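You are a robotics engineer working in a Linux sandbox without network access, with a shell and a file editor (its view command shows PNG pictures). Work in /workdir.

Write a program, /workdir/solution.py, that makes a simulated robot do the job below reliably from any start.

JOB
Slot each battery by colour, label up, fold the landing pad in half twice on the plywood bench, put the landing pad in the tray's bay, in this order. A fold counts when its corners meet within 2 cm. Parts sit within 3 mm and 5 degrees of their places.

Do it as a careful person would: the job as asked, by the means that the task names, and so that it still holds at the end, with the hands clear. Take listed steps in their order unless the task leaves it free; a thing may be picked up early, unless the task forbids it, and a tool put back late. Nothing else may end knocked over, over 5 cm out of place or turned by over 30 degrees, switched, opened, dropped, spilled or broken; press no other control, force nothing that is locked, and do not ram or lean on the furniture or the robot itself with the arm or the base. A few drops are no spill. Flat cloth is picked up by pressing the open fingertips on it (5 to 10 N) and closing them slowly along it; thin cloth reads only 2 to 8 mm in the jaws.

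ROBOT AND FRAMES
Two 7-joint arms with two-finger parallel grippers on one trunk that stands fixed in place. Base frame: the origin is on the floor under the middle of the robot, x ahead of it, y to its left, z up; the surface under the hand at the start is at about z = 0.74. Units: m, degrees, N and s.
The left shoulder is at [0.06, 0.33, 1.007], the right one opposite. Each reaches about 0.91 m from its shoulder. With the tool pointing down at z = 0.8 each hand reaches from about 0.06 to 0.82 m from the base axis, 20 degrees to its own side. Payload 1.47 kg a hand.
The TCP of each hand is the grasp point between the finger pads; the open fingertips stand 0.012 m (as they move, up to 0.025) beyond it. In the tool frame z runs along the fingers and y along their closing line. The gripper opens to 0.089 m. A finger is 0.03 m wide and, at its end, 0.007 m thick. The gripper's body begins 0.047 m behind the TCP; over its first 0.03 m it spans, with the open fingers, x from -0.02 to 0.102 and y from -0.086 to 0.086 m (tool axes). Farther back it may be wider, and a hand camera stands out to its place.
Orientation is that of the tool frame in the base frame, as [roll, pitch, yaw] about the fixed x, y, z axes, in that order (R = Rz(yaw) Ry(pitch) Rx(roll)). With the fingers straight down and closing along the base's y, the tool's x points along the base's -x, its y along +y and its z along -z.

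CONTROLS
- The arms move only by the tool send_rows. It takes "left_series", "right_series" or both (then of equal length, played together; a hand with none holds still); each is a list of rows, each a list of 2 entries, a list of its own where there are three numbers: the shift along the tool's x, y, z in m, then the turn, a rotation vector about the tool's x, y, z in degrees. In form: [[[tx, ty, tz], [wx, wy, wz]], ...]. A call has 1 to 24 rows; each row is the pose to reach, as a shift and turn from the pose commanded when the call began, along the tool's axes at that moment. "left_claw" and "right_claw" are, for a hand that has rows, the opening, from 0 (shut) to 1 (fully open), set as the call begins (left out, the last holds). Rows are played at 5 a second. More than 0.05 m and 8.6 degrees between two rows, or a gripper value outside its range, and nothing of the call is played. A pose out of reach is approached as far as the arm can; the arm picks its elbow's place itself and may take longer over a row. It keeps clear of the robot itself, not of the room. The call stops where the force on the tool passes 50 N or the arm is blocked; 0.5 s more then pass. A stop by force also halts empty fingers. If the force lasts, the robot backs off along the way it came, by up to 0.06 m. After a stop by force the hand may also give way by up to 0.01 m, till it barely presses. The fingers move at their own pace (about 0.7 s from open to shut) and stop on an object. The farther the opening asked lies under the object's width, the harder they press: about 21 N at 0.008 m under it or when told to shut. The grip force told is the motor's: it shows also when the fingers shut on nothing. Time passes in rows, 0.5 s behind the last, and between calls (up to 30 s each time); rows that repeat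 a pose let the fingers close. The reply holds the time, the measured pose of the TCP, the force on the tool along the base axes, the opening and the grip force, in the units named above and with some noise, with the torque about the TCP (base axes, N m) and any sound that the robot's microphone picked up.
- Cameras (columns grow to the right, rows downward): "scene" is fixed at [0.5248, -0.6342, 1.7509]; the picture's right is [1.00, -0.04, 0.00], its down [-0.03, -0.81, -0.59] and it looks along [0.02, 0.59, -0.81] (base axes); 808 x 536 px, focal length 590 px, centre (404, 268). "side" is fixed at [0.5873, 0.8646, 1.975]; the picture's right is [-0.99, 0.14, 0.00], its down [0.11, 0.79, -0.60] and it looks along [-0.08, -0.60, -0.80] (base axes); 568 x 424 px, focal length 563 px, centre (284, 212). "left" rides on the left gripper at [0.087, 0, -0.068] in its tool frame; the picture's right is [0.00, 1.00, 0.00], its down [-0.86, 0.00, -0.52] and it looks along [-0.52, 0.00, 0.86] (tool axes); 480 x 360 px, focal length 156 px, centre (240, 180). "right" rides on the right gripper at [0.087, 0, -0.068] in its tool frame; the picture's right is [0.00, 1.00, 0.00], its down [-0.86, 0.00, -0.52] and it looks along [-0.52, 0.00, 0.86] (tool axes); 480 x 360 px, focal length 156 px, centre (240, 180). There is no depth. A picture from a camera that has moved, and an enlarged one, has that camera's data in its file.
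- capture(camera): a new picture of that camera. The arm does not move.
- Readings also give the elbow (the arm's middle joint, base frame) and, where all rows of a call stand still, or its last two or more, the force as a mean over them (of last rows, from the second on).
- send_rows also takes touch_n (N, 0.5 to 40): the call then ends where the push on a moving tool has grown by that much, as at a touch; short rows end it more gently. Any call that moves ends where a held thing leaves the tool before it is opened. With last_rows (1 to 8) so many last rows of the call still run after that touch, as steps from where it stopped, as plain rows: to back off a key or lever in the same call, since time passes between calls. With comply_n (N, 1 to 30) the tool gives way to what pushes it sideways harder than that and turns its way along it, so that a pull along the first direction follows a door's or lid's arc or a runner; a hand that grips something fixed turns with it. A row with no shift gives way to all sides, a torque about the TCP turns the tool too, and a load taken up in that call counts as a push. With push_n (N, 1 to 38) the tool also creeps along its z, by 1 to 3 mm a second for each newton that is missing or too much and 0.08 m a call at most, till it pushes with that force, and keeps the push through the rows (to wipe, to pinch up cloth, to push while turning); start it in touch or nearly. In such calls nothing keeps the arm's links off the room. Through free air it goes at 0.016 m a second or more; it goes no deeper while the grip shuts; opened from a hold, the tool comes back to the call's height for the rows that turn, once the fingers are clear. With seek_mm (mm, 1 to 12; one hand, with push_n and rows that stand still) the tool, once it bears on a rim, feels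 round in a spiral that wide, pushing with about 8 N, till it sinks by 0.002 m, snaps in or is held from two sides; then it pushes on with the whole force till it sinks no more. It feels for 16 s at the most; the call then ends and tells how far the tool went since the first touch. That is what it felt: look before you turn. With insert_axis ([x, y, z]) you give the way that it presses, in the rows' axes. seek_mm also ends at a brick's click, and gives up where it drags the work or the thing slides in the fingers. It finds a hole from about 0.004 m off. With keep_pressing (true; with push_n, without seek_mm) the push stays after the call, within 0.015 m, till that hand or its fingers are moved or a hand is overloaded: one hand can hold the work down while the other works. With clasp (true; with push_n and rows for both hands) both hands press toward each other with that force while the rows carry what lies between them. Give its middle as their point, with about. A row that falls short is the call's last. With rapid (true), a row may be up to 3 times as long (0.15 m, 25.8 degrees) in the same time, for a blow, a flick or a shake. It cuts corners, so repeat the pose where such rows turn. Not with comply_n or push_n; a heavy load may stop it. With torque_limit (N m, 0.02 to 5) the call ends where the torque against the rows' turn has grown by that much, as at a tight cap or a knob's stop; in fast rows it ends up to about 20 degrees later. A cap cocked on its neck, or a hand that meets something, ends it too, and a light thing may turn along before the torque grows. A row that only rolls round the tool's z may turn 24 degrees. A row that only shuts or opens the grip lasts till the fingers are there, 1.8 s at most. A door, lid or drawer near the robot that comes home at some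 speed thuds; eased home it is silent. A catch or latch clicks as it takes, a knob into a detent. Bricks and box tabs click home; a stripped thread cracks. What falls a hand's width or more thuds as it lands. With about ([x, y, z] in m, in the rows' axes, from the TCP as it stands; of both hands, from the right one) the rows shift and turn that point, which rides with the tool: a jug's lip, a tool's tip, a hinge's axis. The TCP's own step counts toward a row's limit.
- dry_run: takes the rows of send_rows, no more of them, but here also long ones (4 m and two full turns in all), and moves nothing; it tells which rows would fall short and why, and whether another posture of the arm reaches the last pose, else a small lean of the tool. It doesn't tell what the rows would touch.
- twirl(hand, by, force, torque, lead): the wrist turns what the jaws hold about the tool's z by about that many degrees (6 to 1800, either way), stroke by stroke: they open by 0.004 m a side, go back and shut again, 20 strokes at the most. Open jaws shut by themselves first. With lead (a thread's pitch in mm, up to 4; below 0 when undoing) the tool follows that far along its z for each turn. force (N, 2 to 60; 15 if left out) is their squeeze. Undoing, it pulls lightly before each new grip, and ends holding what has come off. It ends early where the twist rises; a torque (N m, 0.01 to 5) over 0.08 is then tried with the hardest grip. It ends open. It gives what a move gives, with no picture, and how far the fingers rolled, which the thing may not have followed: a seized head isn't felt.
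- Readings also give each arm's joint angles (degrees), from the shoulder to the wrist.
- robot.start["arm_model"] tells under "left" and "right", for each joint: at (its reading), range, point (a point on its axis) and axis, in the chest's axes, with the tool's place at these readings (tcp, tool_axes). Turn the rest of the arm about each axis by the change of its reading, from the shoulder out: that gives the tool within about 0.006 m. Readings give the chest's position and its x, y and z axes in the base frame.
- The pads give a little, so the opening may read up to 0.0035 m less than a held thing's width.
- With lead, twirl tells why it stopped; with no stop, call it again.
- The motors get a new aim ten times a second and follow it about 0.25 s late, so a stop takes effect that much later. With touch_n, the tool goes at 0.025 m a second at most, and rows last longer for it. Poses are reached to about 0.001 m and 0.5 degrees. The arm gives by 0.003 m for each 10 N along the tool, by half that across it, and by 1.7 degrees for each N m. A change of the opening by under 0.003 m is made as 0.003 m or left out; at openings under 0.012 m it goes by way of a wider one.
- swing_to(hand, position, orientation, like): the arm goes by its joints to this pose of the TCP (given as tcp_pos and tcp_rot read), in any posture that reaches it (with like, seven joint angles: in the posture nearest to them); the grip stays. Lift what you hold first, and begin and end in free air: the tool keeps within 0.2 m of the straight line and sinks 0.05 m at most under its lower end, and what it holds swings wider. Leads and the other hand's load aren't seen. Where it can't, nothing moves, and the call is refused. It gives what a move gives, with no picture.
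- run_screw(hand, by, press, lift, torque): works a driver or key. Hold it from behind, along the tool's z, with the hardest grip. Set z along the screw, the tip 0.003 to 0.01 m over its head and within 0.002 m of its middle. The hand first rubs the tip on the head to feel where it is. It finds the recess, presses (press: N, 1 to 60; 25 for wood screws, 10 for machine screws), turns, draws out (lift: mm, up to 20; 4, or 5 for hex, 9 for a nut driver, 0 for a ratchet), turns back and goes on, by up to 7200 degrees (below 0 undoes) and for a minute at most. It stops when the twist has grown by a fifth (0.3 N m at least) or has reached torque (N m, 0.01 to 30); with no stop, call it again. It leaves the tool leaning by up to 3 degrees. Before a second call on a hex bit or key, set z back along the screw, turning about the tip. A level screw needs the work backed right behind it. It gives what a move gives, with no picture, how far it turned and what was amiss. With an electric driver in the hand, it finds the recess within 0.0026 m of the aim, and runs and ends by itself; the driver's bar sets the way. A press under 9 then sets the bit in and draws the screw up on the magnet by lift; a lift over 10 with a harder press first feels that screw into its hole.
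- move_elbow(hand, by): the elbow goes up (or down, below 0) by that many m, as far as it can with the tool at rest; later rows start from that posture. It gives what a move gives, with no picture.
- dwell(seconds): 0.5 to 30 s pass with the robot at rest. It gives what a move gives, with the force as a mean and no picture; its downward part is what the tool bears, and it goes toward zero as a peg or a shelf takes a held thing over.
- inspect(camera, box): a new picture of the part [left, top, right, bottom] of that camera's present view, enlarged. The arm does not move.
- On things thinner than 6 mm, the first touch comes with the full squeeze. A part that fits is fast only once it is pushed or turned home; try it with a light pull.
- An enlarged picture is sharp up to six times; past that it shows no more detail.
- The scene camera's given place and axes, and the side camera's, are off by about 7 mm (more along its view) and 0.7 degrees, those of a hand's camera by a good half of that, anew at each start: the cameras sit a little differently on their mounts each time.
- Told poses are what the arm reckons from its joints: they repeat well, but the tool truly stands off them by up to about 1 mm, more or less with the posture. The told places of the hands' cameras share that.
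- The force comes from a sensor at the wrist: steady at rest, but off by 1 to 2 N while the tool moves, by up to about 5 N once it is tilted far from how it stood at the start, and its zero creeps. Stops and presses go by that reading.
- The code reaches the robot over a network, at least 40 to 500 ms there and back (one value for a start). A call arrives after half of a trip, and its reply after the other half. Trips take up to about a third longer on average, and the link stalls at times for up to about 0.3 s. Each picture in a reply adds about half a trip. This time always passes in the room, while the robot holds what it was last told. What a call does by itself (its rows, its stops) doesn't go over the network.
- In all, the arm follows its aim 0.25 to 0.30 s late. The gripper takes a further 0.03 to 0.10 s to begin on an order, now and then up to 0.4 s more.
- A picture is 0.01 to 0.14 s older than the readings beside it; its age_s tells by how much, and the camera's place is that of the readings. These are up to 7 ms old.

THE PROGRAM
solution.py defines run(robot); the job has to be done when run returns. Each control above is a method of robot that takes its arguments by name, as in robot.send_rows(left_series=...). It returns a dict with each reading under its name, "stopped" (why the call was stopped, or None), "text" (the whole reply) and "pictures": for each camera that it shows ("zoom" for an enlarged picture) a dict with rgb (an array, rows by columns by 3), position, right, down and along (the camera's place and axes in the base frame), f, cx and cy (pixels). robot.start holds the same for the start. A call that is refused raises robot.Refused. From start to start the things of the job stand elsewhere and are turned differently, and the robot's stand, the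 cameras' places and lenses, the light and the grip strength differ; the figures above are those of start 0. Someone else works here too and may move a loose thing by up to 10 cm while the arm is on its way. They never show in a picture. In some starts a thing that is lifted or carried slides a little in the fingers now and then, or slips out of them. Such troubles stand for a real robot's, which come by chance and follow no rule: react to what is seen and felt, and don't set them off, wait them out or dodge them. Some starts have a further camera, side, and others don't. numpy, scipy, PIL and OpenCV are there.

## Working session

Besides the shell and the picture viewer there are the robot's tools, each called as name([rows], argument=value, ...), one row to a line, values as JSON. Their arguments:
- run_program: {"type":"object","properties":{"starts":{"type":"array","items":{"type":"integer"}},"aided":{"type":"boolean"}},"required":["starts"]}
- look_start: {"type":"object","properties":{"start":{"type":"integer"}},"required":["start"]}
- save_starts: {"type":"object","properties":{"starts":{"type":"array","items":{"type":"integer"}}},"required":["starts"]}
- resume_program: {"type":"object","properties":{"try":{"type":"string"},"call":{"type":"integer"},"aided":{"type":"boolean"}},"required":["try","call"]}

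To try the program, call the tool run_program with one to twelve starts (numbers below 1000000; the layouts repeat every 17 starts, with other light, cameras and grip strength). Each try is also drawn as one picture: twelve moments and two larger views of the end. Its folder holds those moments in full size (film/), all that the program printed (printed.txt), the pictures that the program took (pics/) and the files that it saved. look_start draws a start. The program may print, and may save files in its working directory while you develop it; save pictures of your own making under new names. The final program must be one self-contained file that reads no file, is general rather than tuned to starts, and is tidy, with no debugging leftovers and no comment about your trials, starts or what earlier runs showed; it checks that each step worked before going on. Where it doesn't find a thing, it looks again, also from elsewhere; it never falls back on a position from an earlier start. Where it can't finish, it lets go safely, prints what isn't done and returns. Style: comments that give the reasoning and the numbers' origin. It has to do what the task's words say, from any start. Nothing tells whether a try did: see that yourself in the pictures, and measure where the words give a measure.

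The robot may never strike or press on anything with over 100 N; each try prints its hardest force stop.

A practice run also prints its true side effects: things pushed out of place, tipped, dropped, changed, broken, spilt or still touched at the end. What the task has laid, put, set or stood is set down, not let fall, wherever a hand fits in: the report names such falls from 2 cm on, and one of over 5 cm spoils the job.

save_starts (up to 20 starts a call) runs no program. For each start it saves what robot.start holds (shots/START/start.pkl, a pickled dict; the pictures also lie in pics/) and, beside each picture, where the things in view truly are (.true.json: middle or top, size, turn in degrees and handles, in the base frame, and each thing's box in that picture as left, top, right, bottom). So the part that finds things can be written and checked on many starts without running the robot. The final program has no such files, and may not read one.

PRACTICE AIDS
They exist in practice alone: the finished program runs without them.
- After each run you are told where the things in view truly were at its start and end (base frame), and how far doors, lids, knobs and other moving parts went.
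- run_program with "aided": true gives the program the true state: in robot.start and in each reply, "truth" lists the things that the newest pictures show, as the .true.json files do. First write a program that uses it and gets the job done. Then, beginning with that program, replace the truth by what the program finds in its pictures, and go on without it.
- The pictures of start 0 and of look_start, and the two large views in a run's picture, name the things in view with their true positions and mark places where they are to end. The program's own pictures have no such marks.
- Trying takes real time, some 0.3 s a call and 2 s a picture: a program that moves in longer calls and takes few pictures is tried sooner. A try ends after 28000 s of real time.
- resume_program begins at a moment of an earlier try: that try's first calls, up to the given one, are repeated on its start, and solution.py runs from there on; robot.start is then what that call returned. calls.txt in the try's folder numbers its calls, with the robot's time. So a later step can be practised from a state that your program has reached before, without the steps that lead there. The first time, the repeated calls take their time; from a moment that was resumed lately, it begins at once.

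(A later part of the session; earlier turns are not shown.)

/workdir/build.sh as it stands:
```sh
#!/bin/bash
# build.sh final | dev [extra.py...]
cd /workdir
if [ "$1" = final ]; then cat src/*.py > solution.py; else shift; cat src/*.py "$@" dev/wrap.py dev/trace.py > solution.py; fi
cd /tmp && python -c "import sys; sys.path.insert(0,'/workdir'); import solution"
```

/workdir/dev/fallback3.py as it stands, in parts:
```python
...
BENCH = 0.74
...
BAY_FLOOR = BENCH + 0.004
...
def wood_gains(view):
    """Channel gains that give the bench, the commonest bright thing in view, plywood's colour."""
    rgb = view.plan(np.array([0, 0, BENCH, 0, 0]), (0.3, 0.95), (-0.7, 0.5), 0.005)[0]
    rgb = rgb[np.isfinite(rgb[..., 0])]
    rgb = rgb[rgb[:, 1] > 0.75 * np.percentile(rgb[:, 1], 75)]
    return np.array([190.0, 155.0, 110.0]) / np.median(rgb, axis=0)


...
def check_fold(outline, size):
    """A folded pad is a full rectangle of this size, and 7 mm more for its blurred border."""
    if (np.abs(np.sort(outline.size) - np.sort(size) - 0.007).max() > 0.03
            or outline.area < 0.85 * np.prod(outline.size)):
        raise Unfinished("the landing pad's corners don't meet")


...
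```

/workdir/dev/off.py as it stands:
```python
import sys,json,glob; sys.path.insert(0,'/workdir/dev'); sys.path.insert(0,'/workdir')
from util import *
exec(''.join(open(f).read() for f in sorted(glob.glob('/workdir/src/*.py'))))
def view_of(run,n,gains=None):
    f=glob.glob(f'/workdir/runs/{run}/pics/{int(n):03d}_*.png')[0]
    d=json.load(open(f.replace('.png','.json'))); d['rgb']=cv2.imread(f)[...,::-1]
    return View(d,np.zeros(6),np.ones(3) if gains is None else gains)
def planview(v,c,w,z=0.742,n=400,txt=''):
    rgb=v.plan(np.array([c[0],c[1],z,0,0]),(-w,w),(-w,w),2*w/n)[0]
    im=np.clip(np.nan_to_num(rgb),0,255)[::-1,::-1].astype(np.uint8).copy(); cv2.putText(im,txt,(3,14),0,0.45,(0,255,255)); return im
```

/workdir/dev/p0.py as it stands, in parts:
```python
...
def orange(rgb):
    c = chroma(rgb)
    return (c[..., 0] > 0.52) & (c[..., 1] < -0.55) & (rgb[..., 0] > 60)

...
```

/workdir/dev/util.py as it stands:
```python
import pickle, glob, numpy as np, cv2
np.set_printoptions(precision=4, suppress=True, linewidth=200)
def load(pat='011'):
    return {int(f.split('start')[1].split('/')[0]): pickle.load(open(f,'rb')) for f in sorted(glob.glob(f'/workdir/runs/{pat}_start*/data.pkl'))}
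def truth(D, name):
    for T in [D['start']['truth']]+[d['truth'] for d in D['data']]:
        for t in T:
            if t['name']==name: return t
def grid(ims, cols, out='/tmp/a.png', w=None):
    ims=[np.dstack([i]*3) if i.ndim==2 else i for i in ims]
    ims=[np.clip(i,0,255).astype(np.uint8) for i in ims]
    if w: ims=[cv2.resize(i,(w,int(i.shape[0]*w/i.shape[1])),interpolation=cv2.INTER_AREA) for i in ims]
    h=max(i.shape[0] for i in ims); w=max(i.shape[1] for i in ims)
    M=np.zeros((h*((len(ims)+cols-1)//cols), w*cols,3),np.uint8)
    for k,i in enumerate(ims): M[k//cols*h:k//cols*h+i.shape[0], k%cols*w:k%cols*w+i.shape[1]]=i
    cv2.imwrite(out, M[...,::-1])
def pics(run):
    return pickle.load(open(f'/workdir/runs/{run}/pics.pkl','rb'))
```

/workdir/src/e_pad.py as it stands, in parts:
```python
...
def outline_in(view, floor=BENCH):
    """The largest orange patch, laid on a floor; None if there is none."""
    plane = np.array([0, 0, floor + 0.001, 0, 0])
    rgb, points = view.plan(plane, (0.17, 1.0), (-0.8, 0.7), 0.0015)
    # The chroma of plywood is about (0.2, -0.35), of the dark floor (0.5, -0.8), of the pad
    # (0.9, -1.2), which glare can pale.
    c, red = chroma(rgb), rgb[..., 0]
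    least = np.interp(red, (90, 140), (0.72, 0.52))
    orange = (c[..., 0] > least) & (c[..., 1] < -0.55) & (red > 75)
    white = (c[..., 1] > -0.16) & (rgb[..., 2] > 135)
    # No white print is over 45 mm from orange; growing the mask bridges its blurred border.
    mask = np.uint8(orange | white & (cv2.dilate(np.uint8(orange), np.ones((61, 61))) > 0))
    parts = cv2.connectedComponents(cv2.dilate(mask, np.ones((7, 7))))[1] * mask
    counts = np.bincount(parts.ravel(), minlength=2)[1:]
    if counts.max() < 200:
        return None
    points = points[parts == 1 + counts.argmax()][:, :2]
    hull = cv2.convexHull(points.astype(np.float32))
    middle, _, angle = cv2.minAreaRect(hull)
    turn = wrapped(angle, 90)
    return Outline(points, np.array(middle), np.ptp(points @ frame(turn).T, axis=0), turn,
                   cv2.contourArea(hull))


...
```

View /tmp/m.png

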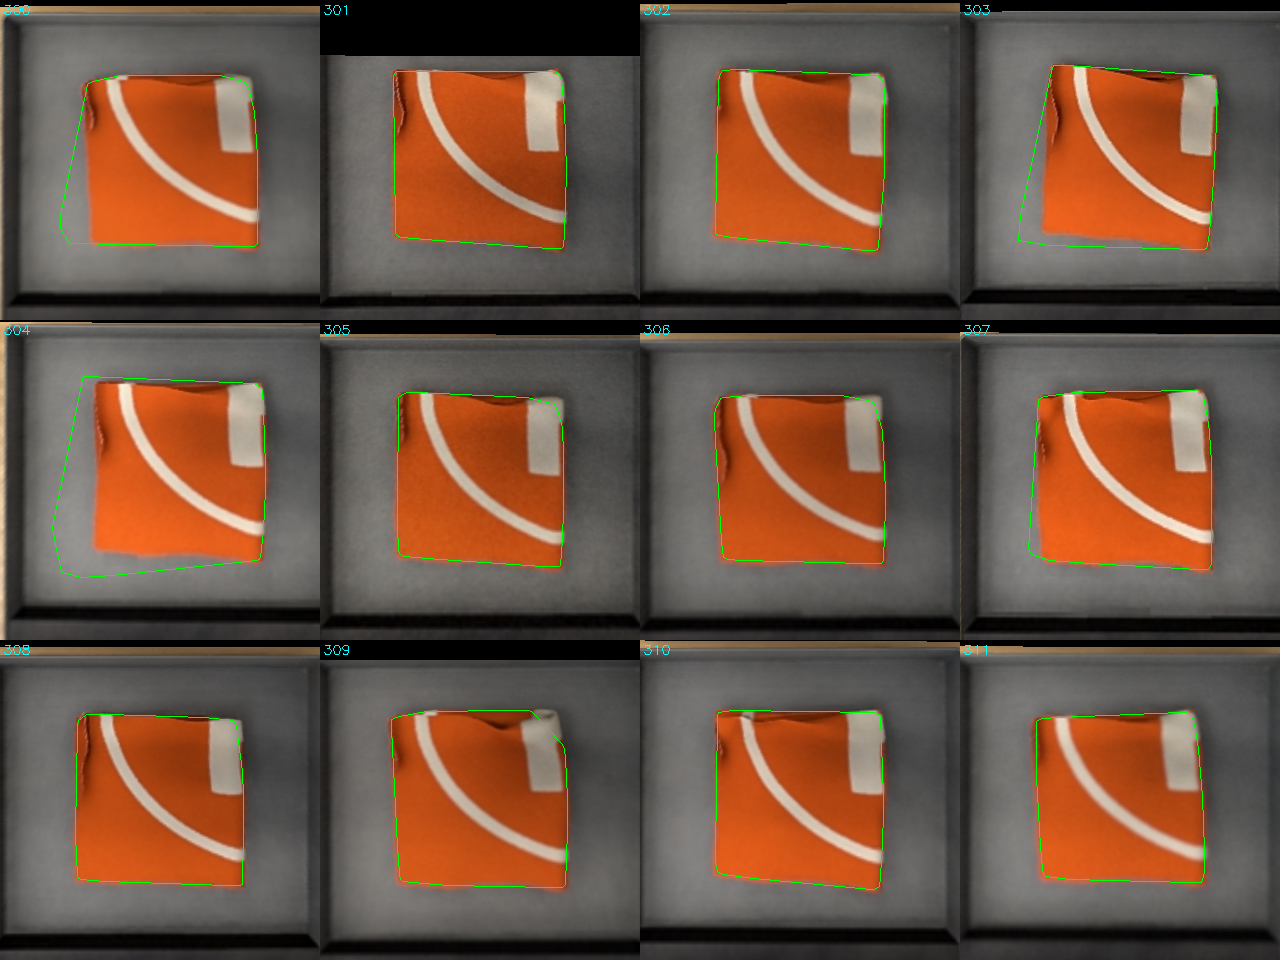

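```bash
cd /workdir && python - <<'E'
p='src/e_pad.py'; s=open(p).read()
old=s[s.index("    # No white print is over 45 mm from orange"):s.index("    parts = cv2.connectedComponents")]
new='''    # No white print is over 45 mm from orange. The bay's lit floor looks white too, so there it
    # counts only between orange. Growing the mask then bridges the print's blurred border.
    near = cv2.morphologyEx(np.uint8(orange), cv2.MORPH_CLOSE if floor > BENCH else cv2.MORPH_DILATE,
                            np.ones((61, 61)))
    mask = np.uint8(orange | white & (near > 0))
'''
new=new.replace('''    near = cv2.morphologyEx(np.uint8(orange), cv2.MORPH_CLOSE if floor > BENCH else cv2.MORPH_DILATE,
                            np.ones((61, 61)))
''','''    spread = cv2.MORPH_CLOSE if floor > BENCH else cv2.MORPH_DILATE
    near = cv2.morphologyEx(np.uint8(orange), spread, np.ones((61, 61)))
''')
s=s.replace(old,new); open(p,'w').write(s)
E
cat > /tmp/a.py <<'E'
exec(open('/workdir/dev/off.py').read())
import os
ims=[]
for d in sorted(glob.glob('/workdir/runs/103_start*')+glob.glob('/workdir/runs/097_start*')+glob.glob('/workdir/runs/089_start*')):
    run=os.path.basename(d)
    fs=sorted(glob.glob(f'/workdir/runs/{run}/pics/*_right.png'))
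    ns=[int(os.path.basename(f)[:3]) for f in fs]
    ns=[n for n in ns if n>0]
    g=wood_gains(view_of(run,ns[0])); row=[]
    for n in (ns[-3],ns[-1]):
        v=view_of(run,n,g); o=outline_in(v,BAY_FLOOR)
        if o is None: row.append(None); continue
        row.append((o.size.round(3).tolist(),round(float(o.area/np.prod(o.size)),2),round(o.turn)))
    print(run,row)
    if run.startswith('103'):
        im=planview(v,o.middle,0.16,BAY_FLOOR+0.001,320,run)
        pts=((o.middle+0.16-o.points)/0.001)[:,::-1]
        cv2.polylines(im,[cv2.convexHull(np.int32(pts))],True,(0,255,0),1)
        ims.append(im)
cv2.imwrite('/tmp/m.png',np.vstack([np.hstack(ims[i:i+4]) for i in (0,4,8)])[...,::-1])
E
python /tmp/a.py
```

```text
089_start102 [([0.182, 0.178], 0.81, -43), ([0.181, 0.178], 0.94, -1)]
089_start103 [None, None]
089_start104 [([0.18, 0.172], 0.85, -35), ([0.172, 0.171], 0.95, -1)]
089_start106 [([0.173, 0.196], 0.86, 43), ([0.18, 0.176], 0.93, -5)]
089_start108 [([0.19, 0.181], 0.83, -45), ([0.176, 0.174], 0.93, -2)]
089_start111 [([0.18, 0.175], 0.81, -33), ([0.17, 0.167], 0.91, -2)]
089_start113 [([0.185, 0.182], 0.88, -43), ([0.176, 0.171], 0.94, 0)]
089_start115 [([0.174, 0.162], 0.88, -45), ([0.17, 0.17], 0.91, -2)]
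097_start200 [([0.174, 0.171], 0.93, -4), ([0.174, 0.17], 0.93, -3)]
097_start201 [([0.176, 0.171], 0.94, 0), ([0.176, 0.171], 0.94, 0)]
097_start202 [([0.173, 0.174], 0.93, 0), ([0.176, 0.174], 0.94, 0)]
097_start203 [([0.17, 0.17], 0.92, 1), ([0.17, 0.171], 0.92, 1)]
097_start204 [([0.179, 0.175], 0.95, 0), ([0.179, 0.175], 0.95, 0)]
097_start205 [([0.176, 0.171], 0.96, 0), ([0.175, 0.17], 0.96, -1)]
097_start206 [([0.17, 0.168], 0.91, 0), ([0.17, 0.169], 0.93, 1)]
097_start207 [([0.177, 0.165], 0.9, 0), ([0.172, 0.171], 0.9, -3)]
097_start208 [([0.168, 0.169], 0.9, -3), ([0.169, 0.169], 0.9, -3)]
097_start209 [([0.177, 0.169], 0.94, -2), ([0.177, 0.17], 0.94, -3)]
097_start210 [([0.17, 0.171], 0.93, 0), ([0.17, 0.171], 0.91, 0)]
097_start211 [([0.173, 0.17], 0.93, -1), ([0.173, 0.17], 0.93, -2)]
103_start300 [([0.171, 0.171], 0.94, 0), ([0.171, 0.169], 0.94, 0)]
103_start301 [([0.177, 0.172], 0.96, 0), ([0.177, 0.172], 0.96, 0)]
103_start302 [([0.175, 0.17], 0.93, -3), ([0.176, 0.17], 0.93, -2)]
103_start303 [([0.172, 0.173], 0.94, -5), ([0.173, 0.172], 0.94, -5)]
103_start304 [([0.175, 0.171], 0.93, -2), ([0.175, 0.171], 0.94, -2)]
103_start305 [([0.17, 0.169], 0.94, -2), ([0.169, 0.169], 0.94, -2)]
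103_start306 [([0.168, 0.171], 0.91, 0), ([0.168, 0.171], 0.94, 0)]
103_start307 [([0.177, 0.174], 0.93, 0), ([0.177, 0.172], 0.94, 0)]
103_start308 [([0.168, 0.169], 0.94, -1), ([0.168, 0.169], 0.94, -1)]
103_start309 [([0.177, 0.175], 0.93, 0), ([0.178, 0.174], 0.94, 1)]
103_start310 [([0.177, 0.169], 0.9, -1), ([0.177, 0.168], 0.9, -1)]
103_start311 [([0.168, 0.168], 0.9, 0), ([0.169, 0.166], 0.93, 1)]
```

View /tmp/m.png

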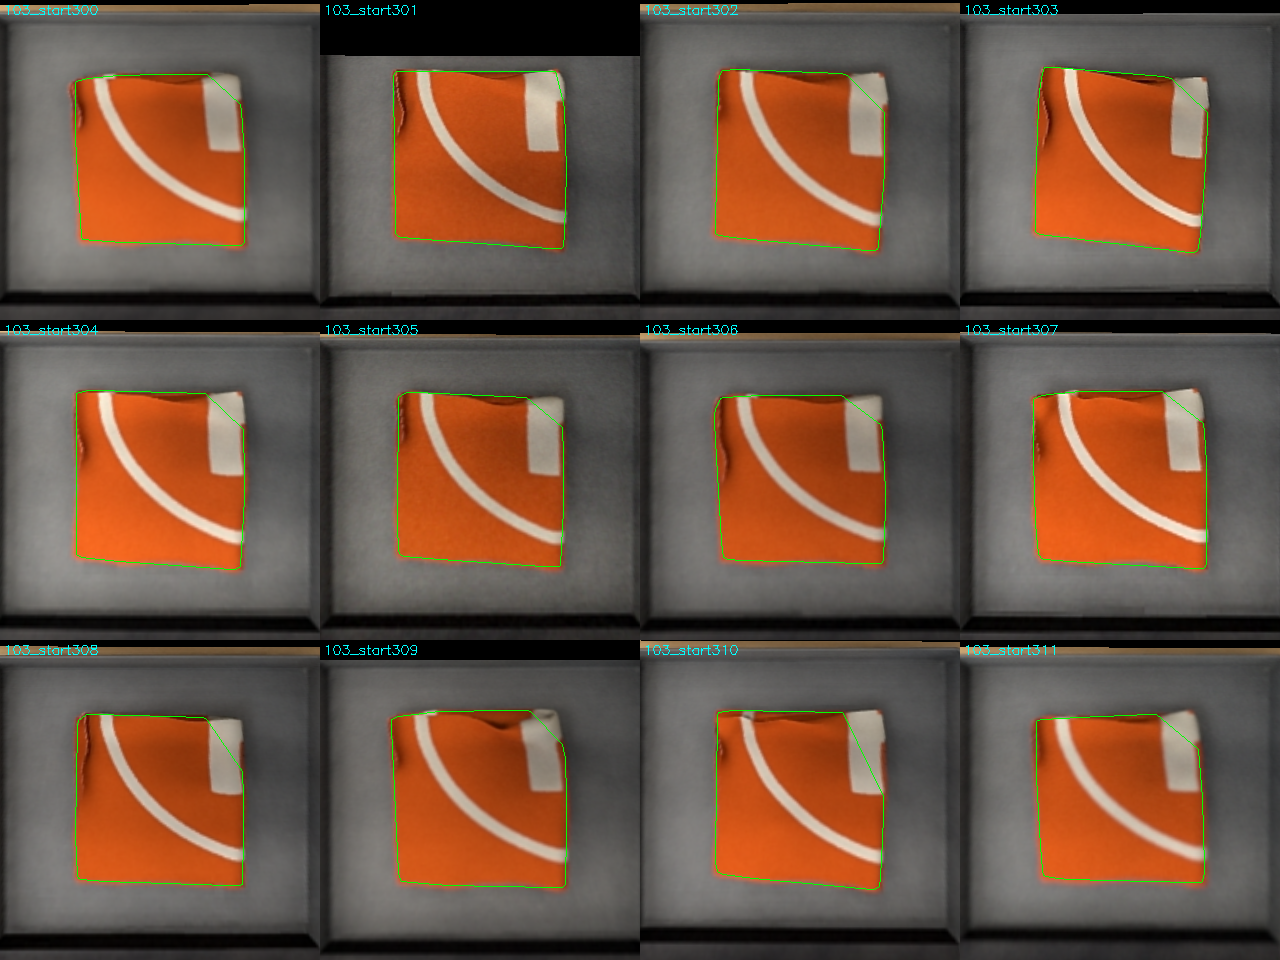

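```bash
cd /workdir && cat > /tmp/b.py <<'E'
exec(open('/workdir/dev/off.py').read())
import os
for d in sorted(glob.glob('/workdir/runs/103_start*')+glob.glob('/workdir/runs/097_start*')):
    run=os.path.basename(d)
    ns=[int(os.path.basename(f)[:3]) for f in sorted(glob.glob(f'{d}/pics/*_left.png'))]
    ns=[n for n in ns if n>0]
    g=wood_gains(view_of(run,ns[0])); row=[]
    for n in ns[4:]:
        v=view_of(run,n,g)
        if abs(v.place[2]-1.07)>0.004: continue
        o=outline_in(v)
        row.append('None' if o is None else f"{np.sort(o.size*1000).round().astype(int).tolist()} {o.area/np.prod(o.size):.2f}")
    print(run[-3:],' | '.join(row))
E
python /tmp/b.py; for s in 300 301 302 303 304 305 306 307 308 309 310 311; do echo -n "$s: "; ls runs/103_start$s | tr '\n' ' '; echo; break; done; head -5 runs/103_start300/calls.txt; grep -c . runs/103_start300/calls.txt; grep -il -E "stop|left the tool|thud" runs/103_start*/calls.txt
```

```text
200 [172, 346] 0.97 | [176, 348] 0.97 | [179, 179] 0.93
201 [170, 345] 0.98 | [173, 346] 0.98 | [176, 182] 0.93
202 [171, 348] 0.97 | [173, 349] 0.98 | [175, 180] 0.95
203 [172, 354] 0.97 | [176, 353] 0.98 | [176, 185] 0.93
204 [170, 346] 0.98 | [173, 347] 0.98 | [175, 181] 0.94
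205 [169, 347] 0.98 | [173, 348] 0.98 | [177, 182] 0.95
206 [174, 351] 0.97 | [176, 352] 0.98 | [177, 180] 0.95
207 [173, 358] 0.97 | [178, 353] 0.98 | [176, 184] 0.95
208 [168, 345] 0.97 | [172, 347] 0.98 | [175, 176] 0.94
209 [171, 349] 0.97 | [173, 350] 0.98 | [173, 181] 0.96
210 [168, 343] 0.97 | [171, 343] 0.98 | [173, 175] 0.95
211 [170, 346] 0.98 | [171, 347] 0.99 | [175, 181] 0.96
300 [170, 350] 0.98 | [174, 349] 0.98 | [173, 180] 0.95
301 [169, 345] 0.97 | [174, 346] 0.97 | [172, 178] 0.95
302 [176, 355] 0.97 | [180, 355] 0.97 | [179, 182] 0.95
303 [165, 337] 0.98 | [170, 338] 0.98 | [170, 171] 0.95
304 [169, 341] 0.97 | [173, 342] 0.98 | [175, 175] 0.94
305 [171, 349] 0.97 | [175, 350] 0.98 | [176, 177] 0.95
306 [175, 353] 0.97 | [177, 354] 0.98 | [178, 184] 0.94
307 [169, 347] 0.97 | [173, 343] 0.98 | [171, 179] 0.94
308 [170, 341] 0.97 | [172, 342] 0.98 | [172, 177] 0.94
309 [169, 346] 0.98 | [172, 347] 0.99 | [177, 177] 0.94
310 [169, 349] 0.97 | [176, 345] 0.97 | [175, 177] 0.95
311 [169, 343] 0.97 | [174, 342] 0.97 | [174, 176] 0.95
300: calls.txt film film.png pics printed.txt solution.py 
1 2.2 s swing_to
2 6.0 s swing_to
3 6.2 s capture
4 11.2 s send_rows
5 11.3 s capture
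334
```

```bash
cd /workdir && grep -h -E "@@ (F2|BAY) " runs/102*/log.txt | cut -c1-120 | head -12; cat > /tmp/c.py <<'E'
exec(open('/workdir/dev/off.py').read())
import os
ims=[]
for s in (302,303,306):
    run=f'103_start{s}'; d='/workdir/runs/'+run
    ns=[int(os.path.basename(f)[:3]) for f in sorted(glob.glob(f'{d}/pics/*_left.png'))]
    ns=[n for n in ns if n>0]
    g=wood_gains(view_of(run,ns[0]))
    for n in ns[4:]:
        v=view_of(run,n,g)
        if abs(v.place[2]-1.07)>0.004: continue
        o=outline_in(v)
        im=planview(v,o.middle,0.21,BENCH+0.001,420,run)
        pts=((o.middle+0.21-o.points)/0.001)[:,::-1]
        cv2.polylines(im,[cv2.convexHull(np.int32(pts))],True,(0,255,0),1)
        ims.append(im); break
cv2.imwrite('/tmp/m.png',np.hstack(ims)[...,::-1])
E
python /tmp/c.py
python - <<'E'
exec(open('/workdir/dev/off.py').read())
import pickle
for s in range(212,218):
    P=pickle.load(open(f'/workdir/runs/102_start{s}/pics.pkl','rb'))
    for n,p in P.items():
        if n>0 and 'look_down' in p['where'] and 'fold_toward' in p['where'] and p['cam']=='left':
            t=[t for t in p['truth'] if t['name'].startswith('landing')][0]
            C=np.array(t['own_corners'])
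            print(s,n,'top',t.get('top_z'),'size',t.get('size'),'edge',np.linalg.norm(C[0]-C[1]).round(3),np.linalg.norm(C[2]-C[3]).round(3))
E
```

```text
@@ F2 C0 [-2, 1, 1] C1 [0, 7, 2] C2 [-1, 4, 3] MAX 7 top 26
@@ BAY C0 [-1, -1, 0] C1 [0, 0, 2] C2 [-2, -3, 3] MAX 5 top 30
@@ F2 C0 [0, 1, 1] C1 [4, 6, 2] C2 [2, 5, 4] MAX 7 top 25
@@ BAY C0 [0, -4, 1] C1 [4, -4, 2] C2 [1, -5, 4] MAX 6 top 27
@@ F2 C0 [-2, 2, 1] C1 [-1, 9, 2] C2 [-2, 6, 3] MAX 9 top 27
@@ BAY C0 [-1, -1, 0] C1 [1, 1, 1] C2 [-1, -3, 5] MAX 6 top 27
@@ F2 C0 [-2, 1, 0] C1 [4, 8, 3] C2 [0, 6, 4] MAX 10 top 26
@@ BAY C0 [-1, 0, 0] C1 [2, 3, 4] C2 [-2, 0, 4] MAX 6 top 27
@@ F2 C0 [-2, 1, 1] C1 [-5, 5, 2] C2 [-4, 2, 3] MAX 8 top 25
@@ BAY C0 [-2, -1, 0] C1 [-5, -2, 2] C2 [-4, -6, 4] MAX 8 top 29
@@ F2 C0 [-1, 1, 1] C1 [1, 5, 1] C2 [-1, 3, 5] MAX 6 top 26
@@ BAY C0 [0, -2, 1] C1 [0, -3, 2] C2 [0, -6, 6] MAX 8 top 30
212 297 top 0.755 size None edge 0.339 0.336
213 219 top 0.755 size None edge 0.338 0.335
214 241 top 0.754 size None edge 0.337 0.336
215 211 top 0.755 size None edge 0.338 0.336
216 273 top 0.754 size None edge 0.337 0.336
217 192 top 0.754 size None edge 0.337 0.336
```

View /tmp/m.png

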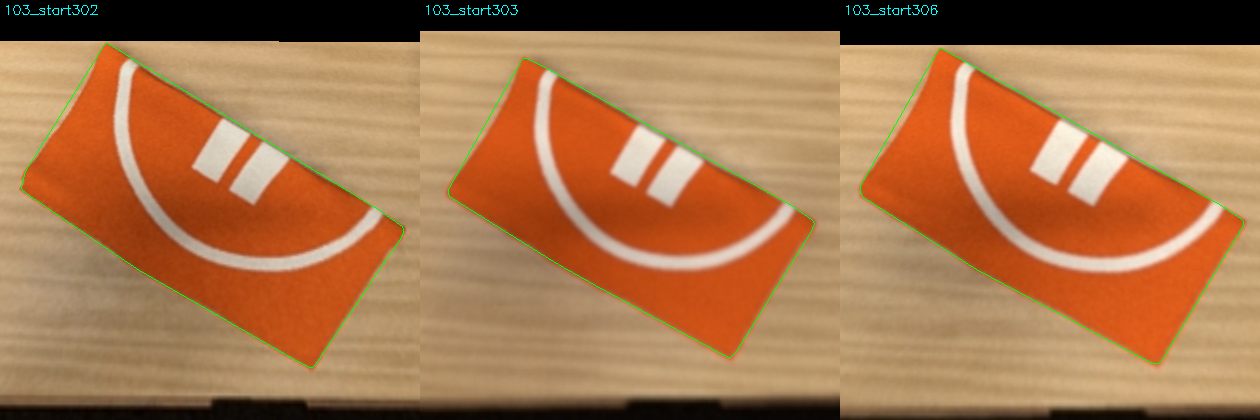

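```bash
cd /workdir && python - <<'E'
p='src/e_pad.py'; s=open(p).read()
old=s[s.index('    """A folded pad is a full rectangle'):s.index("            or outline.area < 0.85")]
new='''    """A folded pad is a full rectangle of this size.

    From 0.33 m above it seems 5 % larger, because its folds stand 15 mm up.
    """
    if (np.abs(np.sort(outline.size) - 1.05 * np.sort(size)).max() > 0.03
'''
s=s.replace(old,new); open(p,'w').write(s)
E
./build.sh final && awk 'length>100' solution.py | wc -l; grep -n -i -E "log\(|PROXY|truth|open\(|pickle|start [0-9]|trial" solution.py; cp solution.py dev/fallback4.py; diff dev/fallback3.py solution.py
```

```text
0
133:    r, g, b = np.moveaxis(np.log(np.maximum(rgb, 4.0)), -1, 0)
968,969c968,972
<     # No white print is over 45 mm from orange; growing the mask bridges its blurred border.
<     mask = np.uint8(orange | white & (cv2.dilate(np.uint8(orange), np.ones((61, 61))) > 0))
---
>     # No white print is over 45 mm from orange. The bay's lit floor looks white too, so there it
>     # counts only between orange. Growing the mask then bridges the print's blurred border.
>     spread = cv2.MORPH_CLOSE if floor > BENCH else cv2.MORPH_DILATE
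>     near = cv2.morphologyEx(np.uint8(orange), spread, np.ones((61, 61)))
>     mask = np.uint8(orange | white & (near > 0))
1007,1008c1010,1014
<     """A folded pad is a full rectangle of this size, and 7 mm more for its blurred border."""
<     if (np.abs(np.sort(outline.size) - np.sort(size) - 0.007).max() > 0.03
---
>     """A folded pad is a full rectangle of this size.
> 
>     From 0.33 m above it seems 5 % larger, because its folds stand 15 mm up.
>     """
>     if (np.abs(np.sort(outline.size) - 1.05 * np.sort(size)).max() > 0.03
```

run_program(starts=[312,313,314,315,316,4001,4002,4003,4004,4005,4006,4007])

```text
start 312: the program ran to its end; ended at 440 s after 292 calls; force stops 0; side effects: none; picture: runs/104_start312/film.png
truly, at the start (base frame, m): green flight pack middle [0.635, -0.203, 0.756], turned -100.0 degrees; pink flight pack middle [0.571, -0.061, 0.756], turned -113.0 degrees; white flight pack middle [0.563, -0.204, 0.756], turned -72.0 degrees; blue flight pack middle [0.666, -0.069, 0.756], turned -88.0 degrees; landing pad middle [0.719, 0.181, 0.741], its own corners [[0.604, 0.38, 0.741], [0.525, 0.063, 0.741], [0.847, -0.012, 0.741], [0.782, 0.19, 0.741]], 89% lying open; plywood bench top [0.625, -0.325, 0.74], turned -90.0 degrees; tray's bay top [0.714, -0.45, 0.744], turned -90.0 degrees; grey field tray middle [0.67, -0.45, 0.758], turned -90.0 degrees
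truly, at the end (base frame, m): green flight pack middle [0.537, -0.34, 0.772], turned -90.0 degrees; pink flight pack middle [0.538, -0.414, 0.772], turned -90.0 degrees; white flight pack middle [0.538, -0.487, 0.772], turned -90.0 degrees; blue flight pack middle [0.537, -0.562, 0.772], turned -90.0 degrees; landing pad middle [0.406, 0.142, 0.744], its own corners [[0.384, 0.254, 0.741], [0.392, 0.255, 0.743], [0.389, 0.254, 0.745], [0.383, 0.25, 0.741]], 27% lying open; plywood bench top [0.625, -0.325, 0.74], turned -90.0 degrees; tray's bay top [0.714, -0.45, 0.744], turned -90.0 degrees; grey field tray middle [0.67, -0.45, 0.758], turned -90.0 degrees; white lead middle [0.6, 0.535, 0.742]; yellow lead middle [0.6, 0.68, 0.742]; white plug middle [0.698, 0.495, 0.746], turned -90.0 degrees; white plug middle [0.698, 0.575, 0.746], turned -90.0 degrees
Stopped: the landing pad's corners don't meet. Not done: the second fold, laying the pad in the bay.

start 313: the program ran to its end; ended at 445 s after 263 calls; force stops 0; side effects: none; picture: runs/104_start313/film.png
truly, at the start (base frame, m): green flight pack middle [0.653, -0.112, 0.756], turned -77.0 degrees; pink flight pack middle [0.518, 0.018, 0.756], turned -97.0 degrees; white flight pack middle [0.562, -0.12, 0.756], turned -77.0 degrees; blue flight pack middle [0.631, 0.012, 0.756], turned -71.0 degrees; landing pad middle [0.699, 0.296, 0.741], its own corners [[0.526, 0.448, 0.741], [0.553, 0.122, 0.741], [0.881, 0.154, 0.741], [0.755, 0.324, 0.741]], 88% lying open; plywood bench top [0.625, -0.225, 0.74], turned -90.0 degrees; tray's bay top [0.714, -0.35, 0.744], turned -90.0 degrees; grey field tray middle [0.67, -0.35, 0.758], turned -90.0 degrees
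truly, at the end (base frame, m): green flight pack middle [0.537, -0.24, 0.772], turned -90.0 degrees; pink flight pack middle [0.538, -0.313, 0.772], turned -90.0 degrees; white flight pack middle [0.538, -0.388, 0.772], turned -90.0 degrees; blue flight pack middle [0.538, -0.462, 0.772], turned -90.0 degrees; landing pad middle [0.712, -0.351, 0.747], its own corners [[0.634, -0.268, 0.746], [0.636, -0.271, 0.747], [0.634, -0.274, 0.749], [0.634, -0.267, 0.745]], 26% lying open; plywood bench top [0.625, -0.225, 0.74], turned -90.0 degrees; tray's bay top [0.714, -0.35, 0.744], turned -90.0 degrees; grey field tray middle [0.67, -0.35, 0.758], turned -90.0 degrees; white lead middle [0.6, 0.635, 0.742]; white plug middle [0.698, 0.595, 0.746], turned -90.0 degrees

start 314: the program ran to its end; ended at 578 s after 333 calls; force stops 0; side effects: none; picture: runs/104_start314/film.png
truly, at the start (base frame, m): green flight pack middle [0.643, -0.079, 0.756], turned -81.0 degrees; pink flight pack middle [0.566, 0.032, 0.756], turned -83.0 degrees; white flight pack middle [0.57, -0.139, 0.756], turned -95.0 degrees; blue flight pack middle [0.637, 0.04, 0.756], turned -87.0 degrees; landing pad middle [0.683, 0.241, 0.741], its own corners [[0.545, 0.425, 0.741], [0.504, 0.101, 0.741], [0.832, 0.064, 0.741], [0.744, 0.257, 0.741]], 88% lying open; plywood bench top [0.625, -0.225, 0.74], turned -90.0 degrees; tray's bay top [0.714, -0.35, 0.744], turned -90.0 degrees; grey field tray middle [0.67, -0.35, 0.758], turned -90.0 degrees
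truly, at the end (base frame, m): green flight pack middle [0.538, -0.239, 0.772], turned -90.0 degrees; pink flight pack middle [0.537, -0.314, 0.772], turned -90.0 degrees; white flight pack middle [0.537, -0.388, 0.772], turned -90.0 degrees; blue flight pack middle [0.538, -0.462, 0.772], turned -90.0 degrees; landing pad middle [0.711, -0.352, 0.747], its own corners [[0.631, -0.271, 0.745], [0.636, -0.272, 0.747], [0.635, -0.275, 0.749], [0.635, -0.268, 0.745]], 26% lying open; plywood bench top [0.625, -0.225, 0.74], turned -90.0 degrees; tray's bay top [0.714, -0.35, 0.744], turned -90.0 degrees; grey field tray middle [0.67, -0.35, 0.758], turned -90.0 degrees; white lead middle [0.6, 0.635, 0.742]; white plug middle [0.698, 0.595, 0.746], turned -90.0 degrees

start 315: the program ran to its end; ended at 462 s after 295 calls; force stops 0; side effects: none; picture: runs/104_start315/film.png
truly, at the start (base frame, m): green flight pack middle [0.628, -0.166, 0.756], turned -98.0 degrees; pink flight pack middle [0.574, -0.06, 0.756], turned -69.0 degrees; white flight pack middle [0.532, -0.152, 0.756], turned -82.0 degrees; blue flight pack middle [0.639, -0.023, 0.756], turned -81.0 degrees; landing pad middle [0.697, 0.206, 0.741], its own corners [[0.58, 0.405, 0.741], [0.503, 0.086, 0.741], [0.825, 0.014, 0.741], [0.759, 0.216, 0.741]], 88% lying open; plywood bench top [0.625, -0.275, 0.74], turned -90.0 degrees; tray's bay top [0.714, -0.4, 0.744], turned -90.0 degrees; grey field tray middle [0.67, -0.4, 0.758], turned -90.0 degrees
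truly, at the end (base frame, m): green flight pack middle [0.538, -0.288, 0.772], turned -90.0 degrees; pink flight pack middle [0.538, -0.363, 0.772], turned -90.0 degrees; white flight pack middle [0.537, -0.437, 0.772], turned -90.0 degrees; blue flight pack middle [0.537, -0.512, 0.772], turned -90.0 degrees; landing pad middle [0.715, -0.403, 0.748], its own corners [[0.633, -0.325, 0.745], [0.636, -0.32, 0.747], [0.633, -0.328, 0.749], [0.639, -0.322, 0.745]], 25% lying open; plywood bench top [0.625, -0.275, 0.74], turned -90.0 degrees; tray's bay top [0.714, -0.4, 0.744], turned -90.0 degrees; grey field tray middle [0.67, -0.4, 0.758], turned -90.0 degrees; white lead middle [0.6, 0.585, 0.742]; yellow lead middle [0.6, 0.73, 0.742]

start 316: the program ran to its end; ended at 610 s after 426 calls; force stops 0; side effects: none; picture: runs/104_start316/film.png
truly, at the start (base frame, m): green flight pack middle [0.656, -0.137, 0.756], turned -112.0 degrees; pink flight pack middle [0.53, -0.078, 0.756], turned -102.0 degrees; white flight pack middle [0.553, -0.178, 0.756], turned -111.0 degrees; blue flight pack middle [0.66, -0.048, 0.756], turned -76.0 degrees; landing pad middle [0.682, 0.2, 0.741], its own corners [[0.487, 0.322, 0.741], [0.566, 0.004, 0.741], [0.885, 0.089, 0.741], [0.733, 0.237, 0.741]], 89% lying open; plywood bench top [0.625, -0.275, 0.74], turned -90.0 degrees; tray's bay top [0.714, -0.4, 0.744], turned -90.0 degrees; grey field tray middle [0.67, -0.4, 0.758], turned -90.0 degrees
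truly, at the end (base frame, m): green flight pack middle [0.538, -0.289, 0.772], turned -90.0 degrees; pink flight pack middle [0.537, -0.364, 0.772], turned -90.0 degrees; white flight pack middle [0.537, -0.438, 0.772], turned -90.0 degrees; blue flight pack middle [0.537, -0.512, 0.772], turned -90.0 degrees; landing pad middle [0.716, -0.399, 0.747], its own corners [[0.642, -0.315, 0.746], [0.643, -0.316, 0.747], [0.638, -0.319, 0.748], [0.642, -0.312, 0.745]], 26% lying open; plywood bench top [0.625, -0.275, 0.74], turned -90.0 degrees; tray's bay top [0.714, -0.4, 0.744], turned -90.0 degrees; grey field tray middle [0.67, -0.4, 0.758], turned -90.0 degrees; white lead middle [0.6, 0.585, 0.742]; white plug middle [0.698, 0.545, 0.746], turned -90.0 degrees; yellow lead middle [0.6, 0.73, 0.742]

start 4001: the program ran to its end; ended at 577 s after 310 calls; force stops 0; side effects: none; picture: runs/104_start4001/film.png
truly, at the start (base frame, m): green flight pack middle [0.635, -0.203, 0.756], turned -100.0 degrees; pink flight pack middle [0.571, -0.061, 0.756], turned -113.0 degrees; white flight pack middle [0.563, -0.204, 0.756], turned -72.0 degrees; blue flight pack middle [0.666, -0.069, 0.756], turned -88.0 degrees; landing pad middle [0.719, 0.181, 0.741], its own corners [[0.604, 0.38, 0.741], [0.525, 0.063, 0.741], [0.847, -0.012, 0.741], [0.782, 0.19, 0.741]], 89% lying open; plywood bench top [0.625, -0.325, 0.74], turned -90.0 degrees; tray's bay top [0.714, -0.45, 0.744], turned -90.0 degrees; grey field tray middle [0.67, -0.45, 0.758], turned -90.0 degrees
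truly, at the end (base frame, m): green flight pack middle [0.537, -0.34, 0.772], turned -90.0 degrees; pink flight pack middle [0.538, -0.414, 0.772], turned -90.0 degrees; white flight pack middle [0.538, -0.488, 0.772], turned -90.0 degrees; blue flight pack middle [0.537, -0.562, 0.772], turned -90.0 degrees; landing pad middle [0.717, -0.446, 0.748], its own corners [[0.636, -0.366, 0.745], [0.639, -0.366, 0.746], [0.636, -0.368, 0.749], [0.64, -0.365, 0.745]], 26% lying open; plywood bench top [0.625, -0.325, 0.74], turned -90.0 degrees; tray's bay top [0.714, -0.45, 0.744], turned -90.0 degrees; grey field tray middle [0.67, -0.45, 0.758], turned -90.0 degrees; white lead middle [0.6, 0.535, 0.742]; yellow lead middle [0.6, 0.68, 0.742]; white plug middle [0.698, 0.575, 0.746], turned -90.0 degrees

start 4002: the program ran to its end; ended at 438 s after 269 calls; force stops 0; side effects: none; picture: runs/104_start4002/film.png
truly, at the start (base frame, m): green flight pack middle [0.653, -0.112, 0.756], turned -77.0 degrees; pink flight pack middle [0.518, 0.018, 0.756], turned -97.0 degrees; white flight pack middle [0.562, -0.12, 0.756], turned -77.0 degrees; blue flight pack middle [0.631, 0.012, 0.756], turned -71.0 degrees; landing pad middle [0.699, 0.296, 0.741], its own corners [[0.526, 0.448, 0.741], [0.553, 0.122, 0.741], [0.881, 0.154, 0.741], [0.755, 0.324, 0.741]], 88% lying open; plywood bench top [0.625, -0.225, 0.74], turned -90.0 degrees; tray's bay top [0.714, -0.35, 0.744], turned -90.0 degrees; grey field tray middle [0.67, -0.35, 0.758], turned -90.0 degrees
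truly, at the end (base frame, m): green flight pack middle [0.536, -0.24, 0.772], turned -90.0 degrees; pink flight pack middle [0.537, -0.314, 0.772], turned -90.0 degrees; white flight pack middle [0.537, -0.387, 0.772], turned -90.0 degrees; blue flight pack middle [0.538, -0.462, 0.772], turned -90.0 degrees; landing pad middle [0.715, -0.35, 0.747], its own corners [[0.636, -0.272, 0.746], [0.634, -0.272, 0.746], [0.633, -0.273, 0.749], [0.634, -0.269, 0.745]], 26% lying open; plywood bench top [0.625, -0.225, 0.74], turned -90.0 degrees; tray's bay top [0.714, -0.35, 0.744], turned -90.0 degrees; grey field tray middle [0.67, -0.35, 0.758], turned -90.0 degrees; white lead middle [0.6, 0.635, 0.742]; white plug middle [0.698, 0.595, 0.746], turned -90.0 degrees

start 4003: the program ran to its end; ended at 415 s after 257 calls; force stops 0; side effects: none; picture: runs/104_start4003/film.png
truly, at the start (base frame, m): green flight pack middle [0.643, -0.079, 0.756], turned -81.0 degrees; pink flight pack middle [0.566, 0.032, 0.756], turned -83.0 degrees; white flight pack middle [0.57, -0.139, 0.756], turned -95.0 degrees; blue flight pack middle [0.637, 0.04, 0.756], turned -87.0 degrees; landing pad middle [0.683, 0.241, 0.741], its own corners [[0.545, 0.425, 0.741], [0.504, 0.101, 0.741], [0.832, 0.064, 0.741], [0.744, 0.257, 0.741]], 88% lying open; plywood bench top [0.625, -0.225, 0.74], turned -90.0 degrees; tray's bay top [0.714, -0.35, 0.744], turned -90.0 degrees
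truly, at the end (base frame, m): green flight pack middle [0.537, -0.24, 0.772], turned -90.0 degrees; pink flight pack middle [0.537, -0.314, 0.772], turned -90.0 degrees; white flight pack middle [0.538, -0.388, 0.772], turned -90.0 degrees; blue flight pack middle [0.537, -0.462, 0.772], turned -90.0 degrees; landing pad middle [0.716, -0.349, 0.747], its own corners [[0.635, -0.269, 0.745], [0.637, -0.268, 0.748], [0.637, -0.271, 0.749], [0.638, -0.266, 0.745]], 26% lying open; plywood bench top [0.625, -0.225, 0.74], turned -90.0 degrees; tray's bay top [0.714, -0.35, 0.744], turned -90.0 degrees; grey field tray middle [0.67, -0.35, 0.758], turned -90.0 degrees; white lead middle [0.6, 0.635, 0.742]; white plug middle [0.698, 0.595, 0.746], turned -90.0 degrees

start 4004: the program ran to its end; ended at 749 s after 430 calls; force stops 0; side effects: none; picture: runs/104_start4004/film.png
truly, at the start (base frame, m): green flight pack middle [0.628, -0.166, 0.756], turned -98.0 degrees; pink flight pack middle [0.574, -0.06, 0.756], turned -69.0 degrees; white flight pack middle [0.532, -0.152, 0.756], turned -82.0 degrees; blue flight pack middle [0.639, -0.023, 0.756], turned -81.0 degrees; landing pad middle [0.697, 0.206, 0.741], its own corners [[0.58, 0.404, 0.741], [0.503, 0.086, 0.741], [0.825, 0.014, 0.741], [0.759, 0.215, 0.741]], 88% lying open; plywood bench top [0.625, -0.275, 0.74], turned -90.0 degrees; tray's bay top [0.714, -0.4, 0.744], turned -90.0 degrees; grey field tray middle [0.67, -0.4, 0.758], turned -90.0 degrees
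truly, at the end (base frame, m): green flight pack middle [0.538, -0.289, 0.772], turned -90.0 degrees; pink flight pack middle [0.538, -0.363, 0.772], turned -90.0 degrees; white flight pack middle [0.537, -0.438, 0.772], turned -90.0 degrees; blue flight pack middle [0.537, -0.512, 0.772], turned -90.0 degrees; landing pad middle [0.713, -0.401, 0.747], its own corners [[0.632, -0.32, 0.746], [0.637, -0.324, 0.747], [0.633, -0.325, 0.748], [0.633, -0.319, 0.745]], 26% lying open; plywood bench top [0.625, -0.275, 0.74], turned -90.0 degrees; tray's bay top [0.714, -0.4, 0.744], turned -90.0 degrees; grey field tray middle [0.67, -0.4, 0.758], turned -90.0 degrees; white lead middle [0.6, 0.585, 0.742]; white plug middle [0.698, 0.545, 0.746], turned -90.0 degrees; yellow lead middle [0.6, 0.73, 0.742]

start 4005: the program ran to its end; ended at 422 s after 273 calls; force stops 0; side effects: none; picture: runs/104_start4005/film.png
truly, at the start (base frame, m): green flight pack middle [0.656, -0.137, 0.756], turned -112.0 degrees; pink flight pack middle [0.53, -0.078, 0.756], turned -102.0 degrees; white flight pack middle [0.553, -0.178, 0.756], turned -111.0 degrees; blue flight pack middle [0.66, -0.048, 0.756], turned -76.0 degrees; landing pad middle [0.682, 0.2, 0.741], its own corners [[0.487, 0.322, 0.741], [0.566, 0.004, 0.741], [0.885, 0.089, 0.741], [0.733, 0.237, 0.741]], 89% lying open; plywood bench top [0.625, -0.275, 0.74], turned -90.0 degrees; tray's bay top [0.714, -0.4, 0.744], turned -90.0 degrees; grey field tray middle [0.67, -0.4, 0.758], turned -90.0 degrees
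truly, at the end (base frame, m): green flight pack middle [0.537, -0.29, 0.772], turned -90.0 degrees; pink flight pack middle [0.538, -0.364, 0.772], turned -90.0 degrees; white flight pack middle [0.537, -0.438, 0.772], turned -90.0 degrees; blue flight pack middle [0.538, -0.512, 0.772], turned -90.0 degrees; landing pad middle [0.714, -0.401, 0.747], its own corners [[0.635, -0.317, 0.745], [0.635, -0.321, 0.748], [0.634, -0.324, 0.749], [0.636, -0.317, 0.745]], 26% lying open; plywood bench top [0.625, -0.275, 0.74], turned -90.0 degrees; tray's bay top [0.714, -0.4, 0.744], turned -90.0 degrees; grey field tray middle [0.67, -0.4, 0.758], turned -90.0 degrees; white lead middle [0.6, 0.585, 0.742]; white plug middle [0.698, 0.545, 0.746], turned -90.0 degrees; yellow lead middle [0.6, 0.73, 0.742]

start 4006: the program ran to its end; ended at 594 s after 375 calls; force stops 0; side effects: none; picture: runs/104_start4006/film.png
truly, at the start (base frame, m): green flight pack middle [0.627, -0.217, 0.756], turned -97.0 degrees; pink flight pack middle [0.531, -0.084, 0.756], turned -88.0 degrees; white flight pack middle [0.552, -0.174, 0.756], turned -82.0 degrees; blue flight pack middle [0.608, -0.072, 0.756], turned -93.0 degrees; landing pad middle [0.626, 0.127, 0.741], its own corners [[0.451, 0.276, 0.741], [0.483, -0.05, 0.741], [0.811, -0.012, 0.741], [0.682, 0.156, 0.741]], 88% lying open; plywood bench top [0.625, -0.325, 0.74], turned -90.0 degrees; tray's bay top [0.714, -0.45, 0.744], turned -90.0 degrees; grey field tray middle [0.67, -0.45, 0.758], turned -90.0 degrees
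truly, at the end (base frame, m): green flight pack middle [0.537, -0.339, 0.772], turned -90.0 degrees; pink flight pack middle [0.537, -0.414, 0.772], turned -90.0 degrees; white flight pack middle [0.537, -0.488, 0.772], turned -90.0 degrees; blue flight pack middle [0.537, -0.562, 0.772], turned -90.0 degrees; landing pad middle [0.716, -0.447, 0.748], its own corners [[0.636, -0.366, 0.745], [0.639, -0.367, 0.748], [0.634, -0.371, 0.749], [0.64, -0.366, 0.745]], 26% lying open; plywood bench top [0.625, -0.325, 0.74], turned -90.0 degrees; tray's bay top [0.714, -0.45, 0.744], turned -90.0 degrees; grey field tray middle [0.67, -0.45, 0.758], turned -90.0 degrees; white lead middle [0.6, 0.535, 0.742]; white plug middle [0.698, 0.495, 0.746], turned -90.0 degrees

start 4007: the program ran to its end; ended at 573 s after 306 calls; force stops 0; side effects: none; picture: runs/104_start4007/film.png
truly, at the start (base frame, m): green flight pack middle [0.714, -0.038, 0.756], turned -89.0 degrees; pink flight pack middle [0.573, 0.136, 0.756], turned -71.0 degrees; white flight pack middle [0.603, -0.04, 0.756], turned -76.0 degrees; blue flight pack middle [0.674, 0.098, 0.756], turned -98.0 degrees; landing pad middle [0.735, 0.343, 0.741], its own corners [[0.577, 0.51, 0.741], [0.575, 0.183, 0.741], [0.905, 0.186, 0.741], [0.793, 0.367, 0.741]], 88% lying open; plywood bench top [0.675, -0.125, 0.74], turned -90.0 degrees; tray's bay top [0.764, -0.25, 0.744], turned -90.0 degrees; grey field tray middle [0.72, -0.25, 0.758], turned -90.0 degrees
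truly, at the end (base frame, m): green flight pack middle [0.588, -0.139, 0.772], turned -90.0 degrees; pink flight pack middle [0.588, -0.213, 0.772], turned -89.0 degrees; white flight pack middle [0.588, -0.287, 0.772], turned -90.0 degrees; blue flight pack middle [0.588, -0.362, 0.772], turned -89.0 degrees; landing pad middle [0.767, -0.249, 0.747], its own corners [[0.685, -0.171, 0.745], [0.683, -0.171, 0.747], [0.685, -0.176, 0.749], [0.687, -0.171, 0.745]], 27% lying open; plywood bench top [0.675, -0.125, 0.74], turned -90.0 degrees; tray's bay top [0.764, -0.25, 0.744], turned -90.0 degrees; grey field tray middle [0.72, -0.25, 0.758], turned -90.0 degrees
```

```bash
cd /workdir; sed -i 's#/workdir/runs/103_start\*.*097_start\*.)#/workdir/runs/104_start*'"'"')#' /tmp/b.py; python /tmp/b.py; cat > /tmp/c.py <<'E'
exec(open('/workdir/dev/off.py').read())
import os
ims=[]
run='104_start312'; d='/workdir/runs/'+run
ns=[int(os.path.basename(f)[:3]) for f in sorted(glob.glob(f'{d}/pics/*_left.png'))]
ns=[n for n in ns if n>0]
g=wood_gains(view_of(run,ns[0])); print(g)
for n in ns[4:]:
    v=view_of(run,n,g)
    if abs(v.place[2]-1.07)>0.004: continue
    o=outline_in(v)
    im=planview(v,o.middle,0.21,BENCH+0.001,420,str(n))
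    pts=((o.middle+0.21-o.points)/0.001)[:,::-1]
    cv2.polylines(im,[cv2.convexHull(np.int32(pts))],True,(0,255,0),1)
    ims.append(im)
m=im.copy(); m[np.int32(pts[:,1]).clip(0,419),np.int32(pts[:,0]).clip(0,419)]=(0,0,255); ims.append(m)
cv2.imwrite('/tmp/m.png',np.hstack(ims[-4:])[...,::-1])
E
python /tmp/c.py
```

```text
312 [169, 342] 0.97 | [172, 343] 0.97 | [172, 235] 0.86
313 [172, 348] 0.97 | [174, 346] 0.98 | [172, 177] 0.96
314 [166, 339] 0.98 | [170, 340] 0.98 | [168, 172] 0.96
315 [170, 348] 0.98 | [174, 349] 0.98 | [175, 182] 0.94
316 [174, 353] 0.97 | [178, 350] 0.98 | [176, 180] 0.95
001 [171, 347] 0.97 | [175, 347] 0.98 | [178, 178] 0.94
002 [171, 344] 0.97 | [175, 345] 0.97 | [176, 176] 0.94
003 [171, 345] 0.98 | [174, 347] 0.98 | [175, 179] 0.94
004 [170, 343] 0.97 | [172, 343] 0.98 | [171, 175] 0.96
005 [170, 344] 0.97 | [175, 345] 0.97 | [173, 176] 0.95
006 [169, 346] 0.97 | [172, 345] 0.98 | [174, 177] 0.95
007 [171, 346] 0.97 | [173, 346] 0.98 | [174, 176] 0.95
[0.7735 0.7626 0.7399]
```

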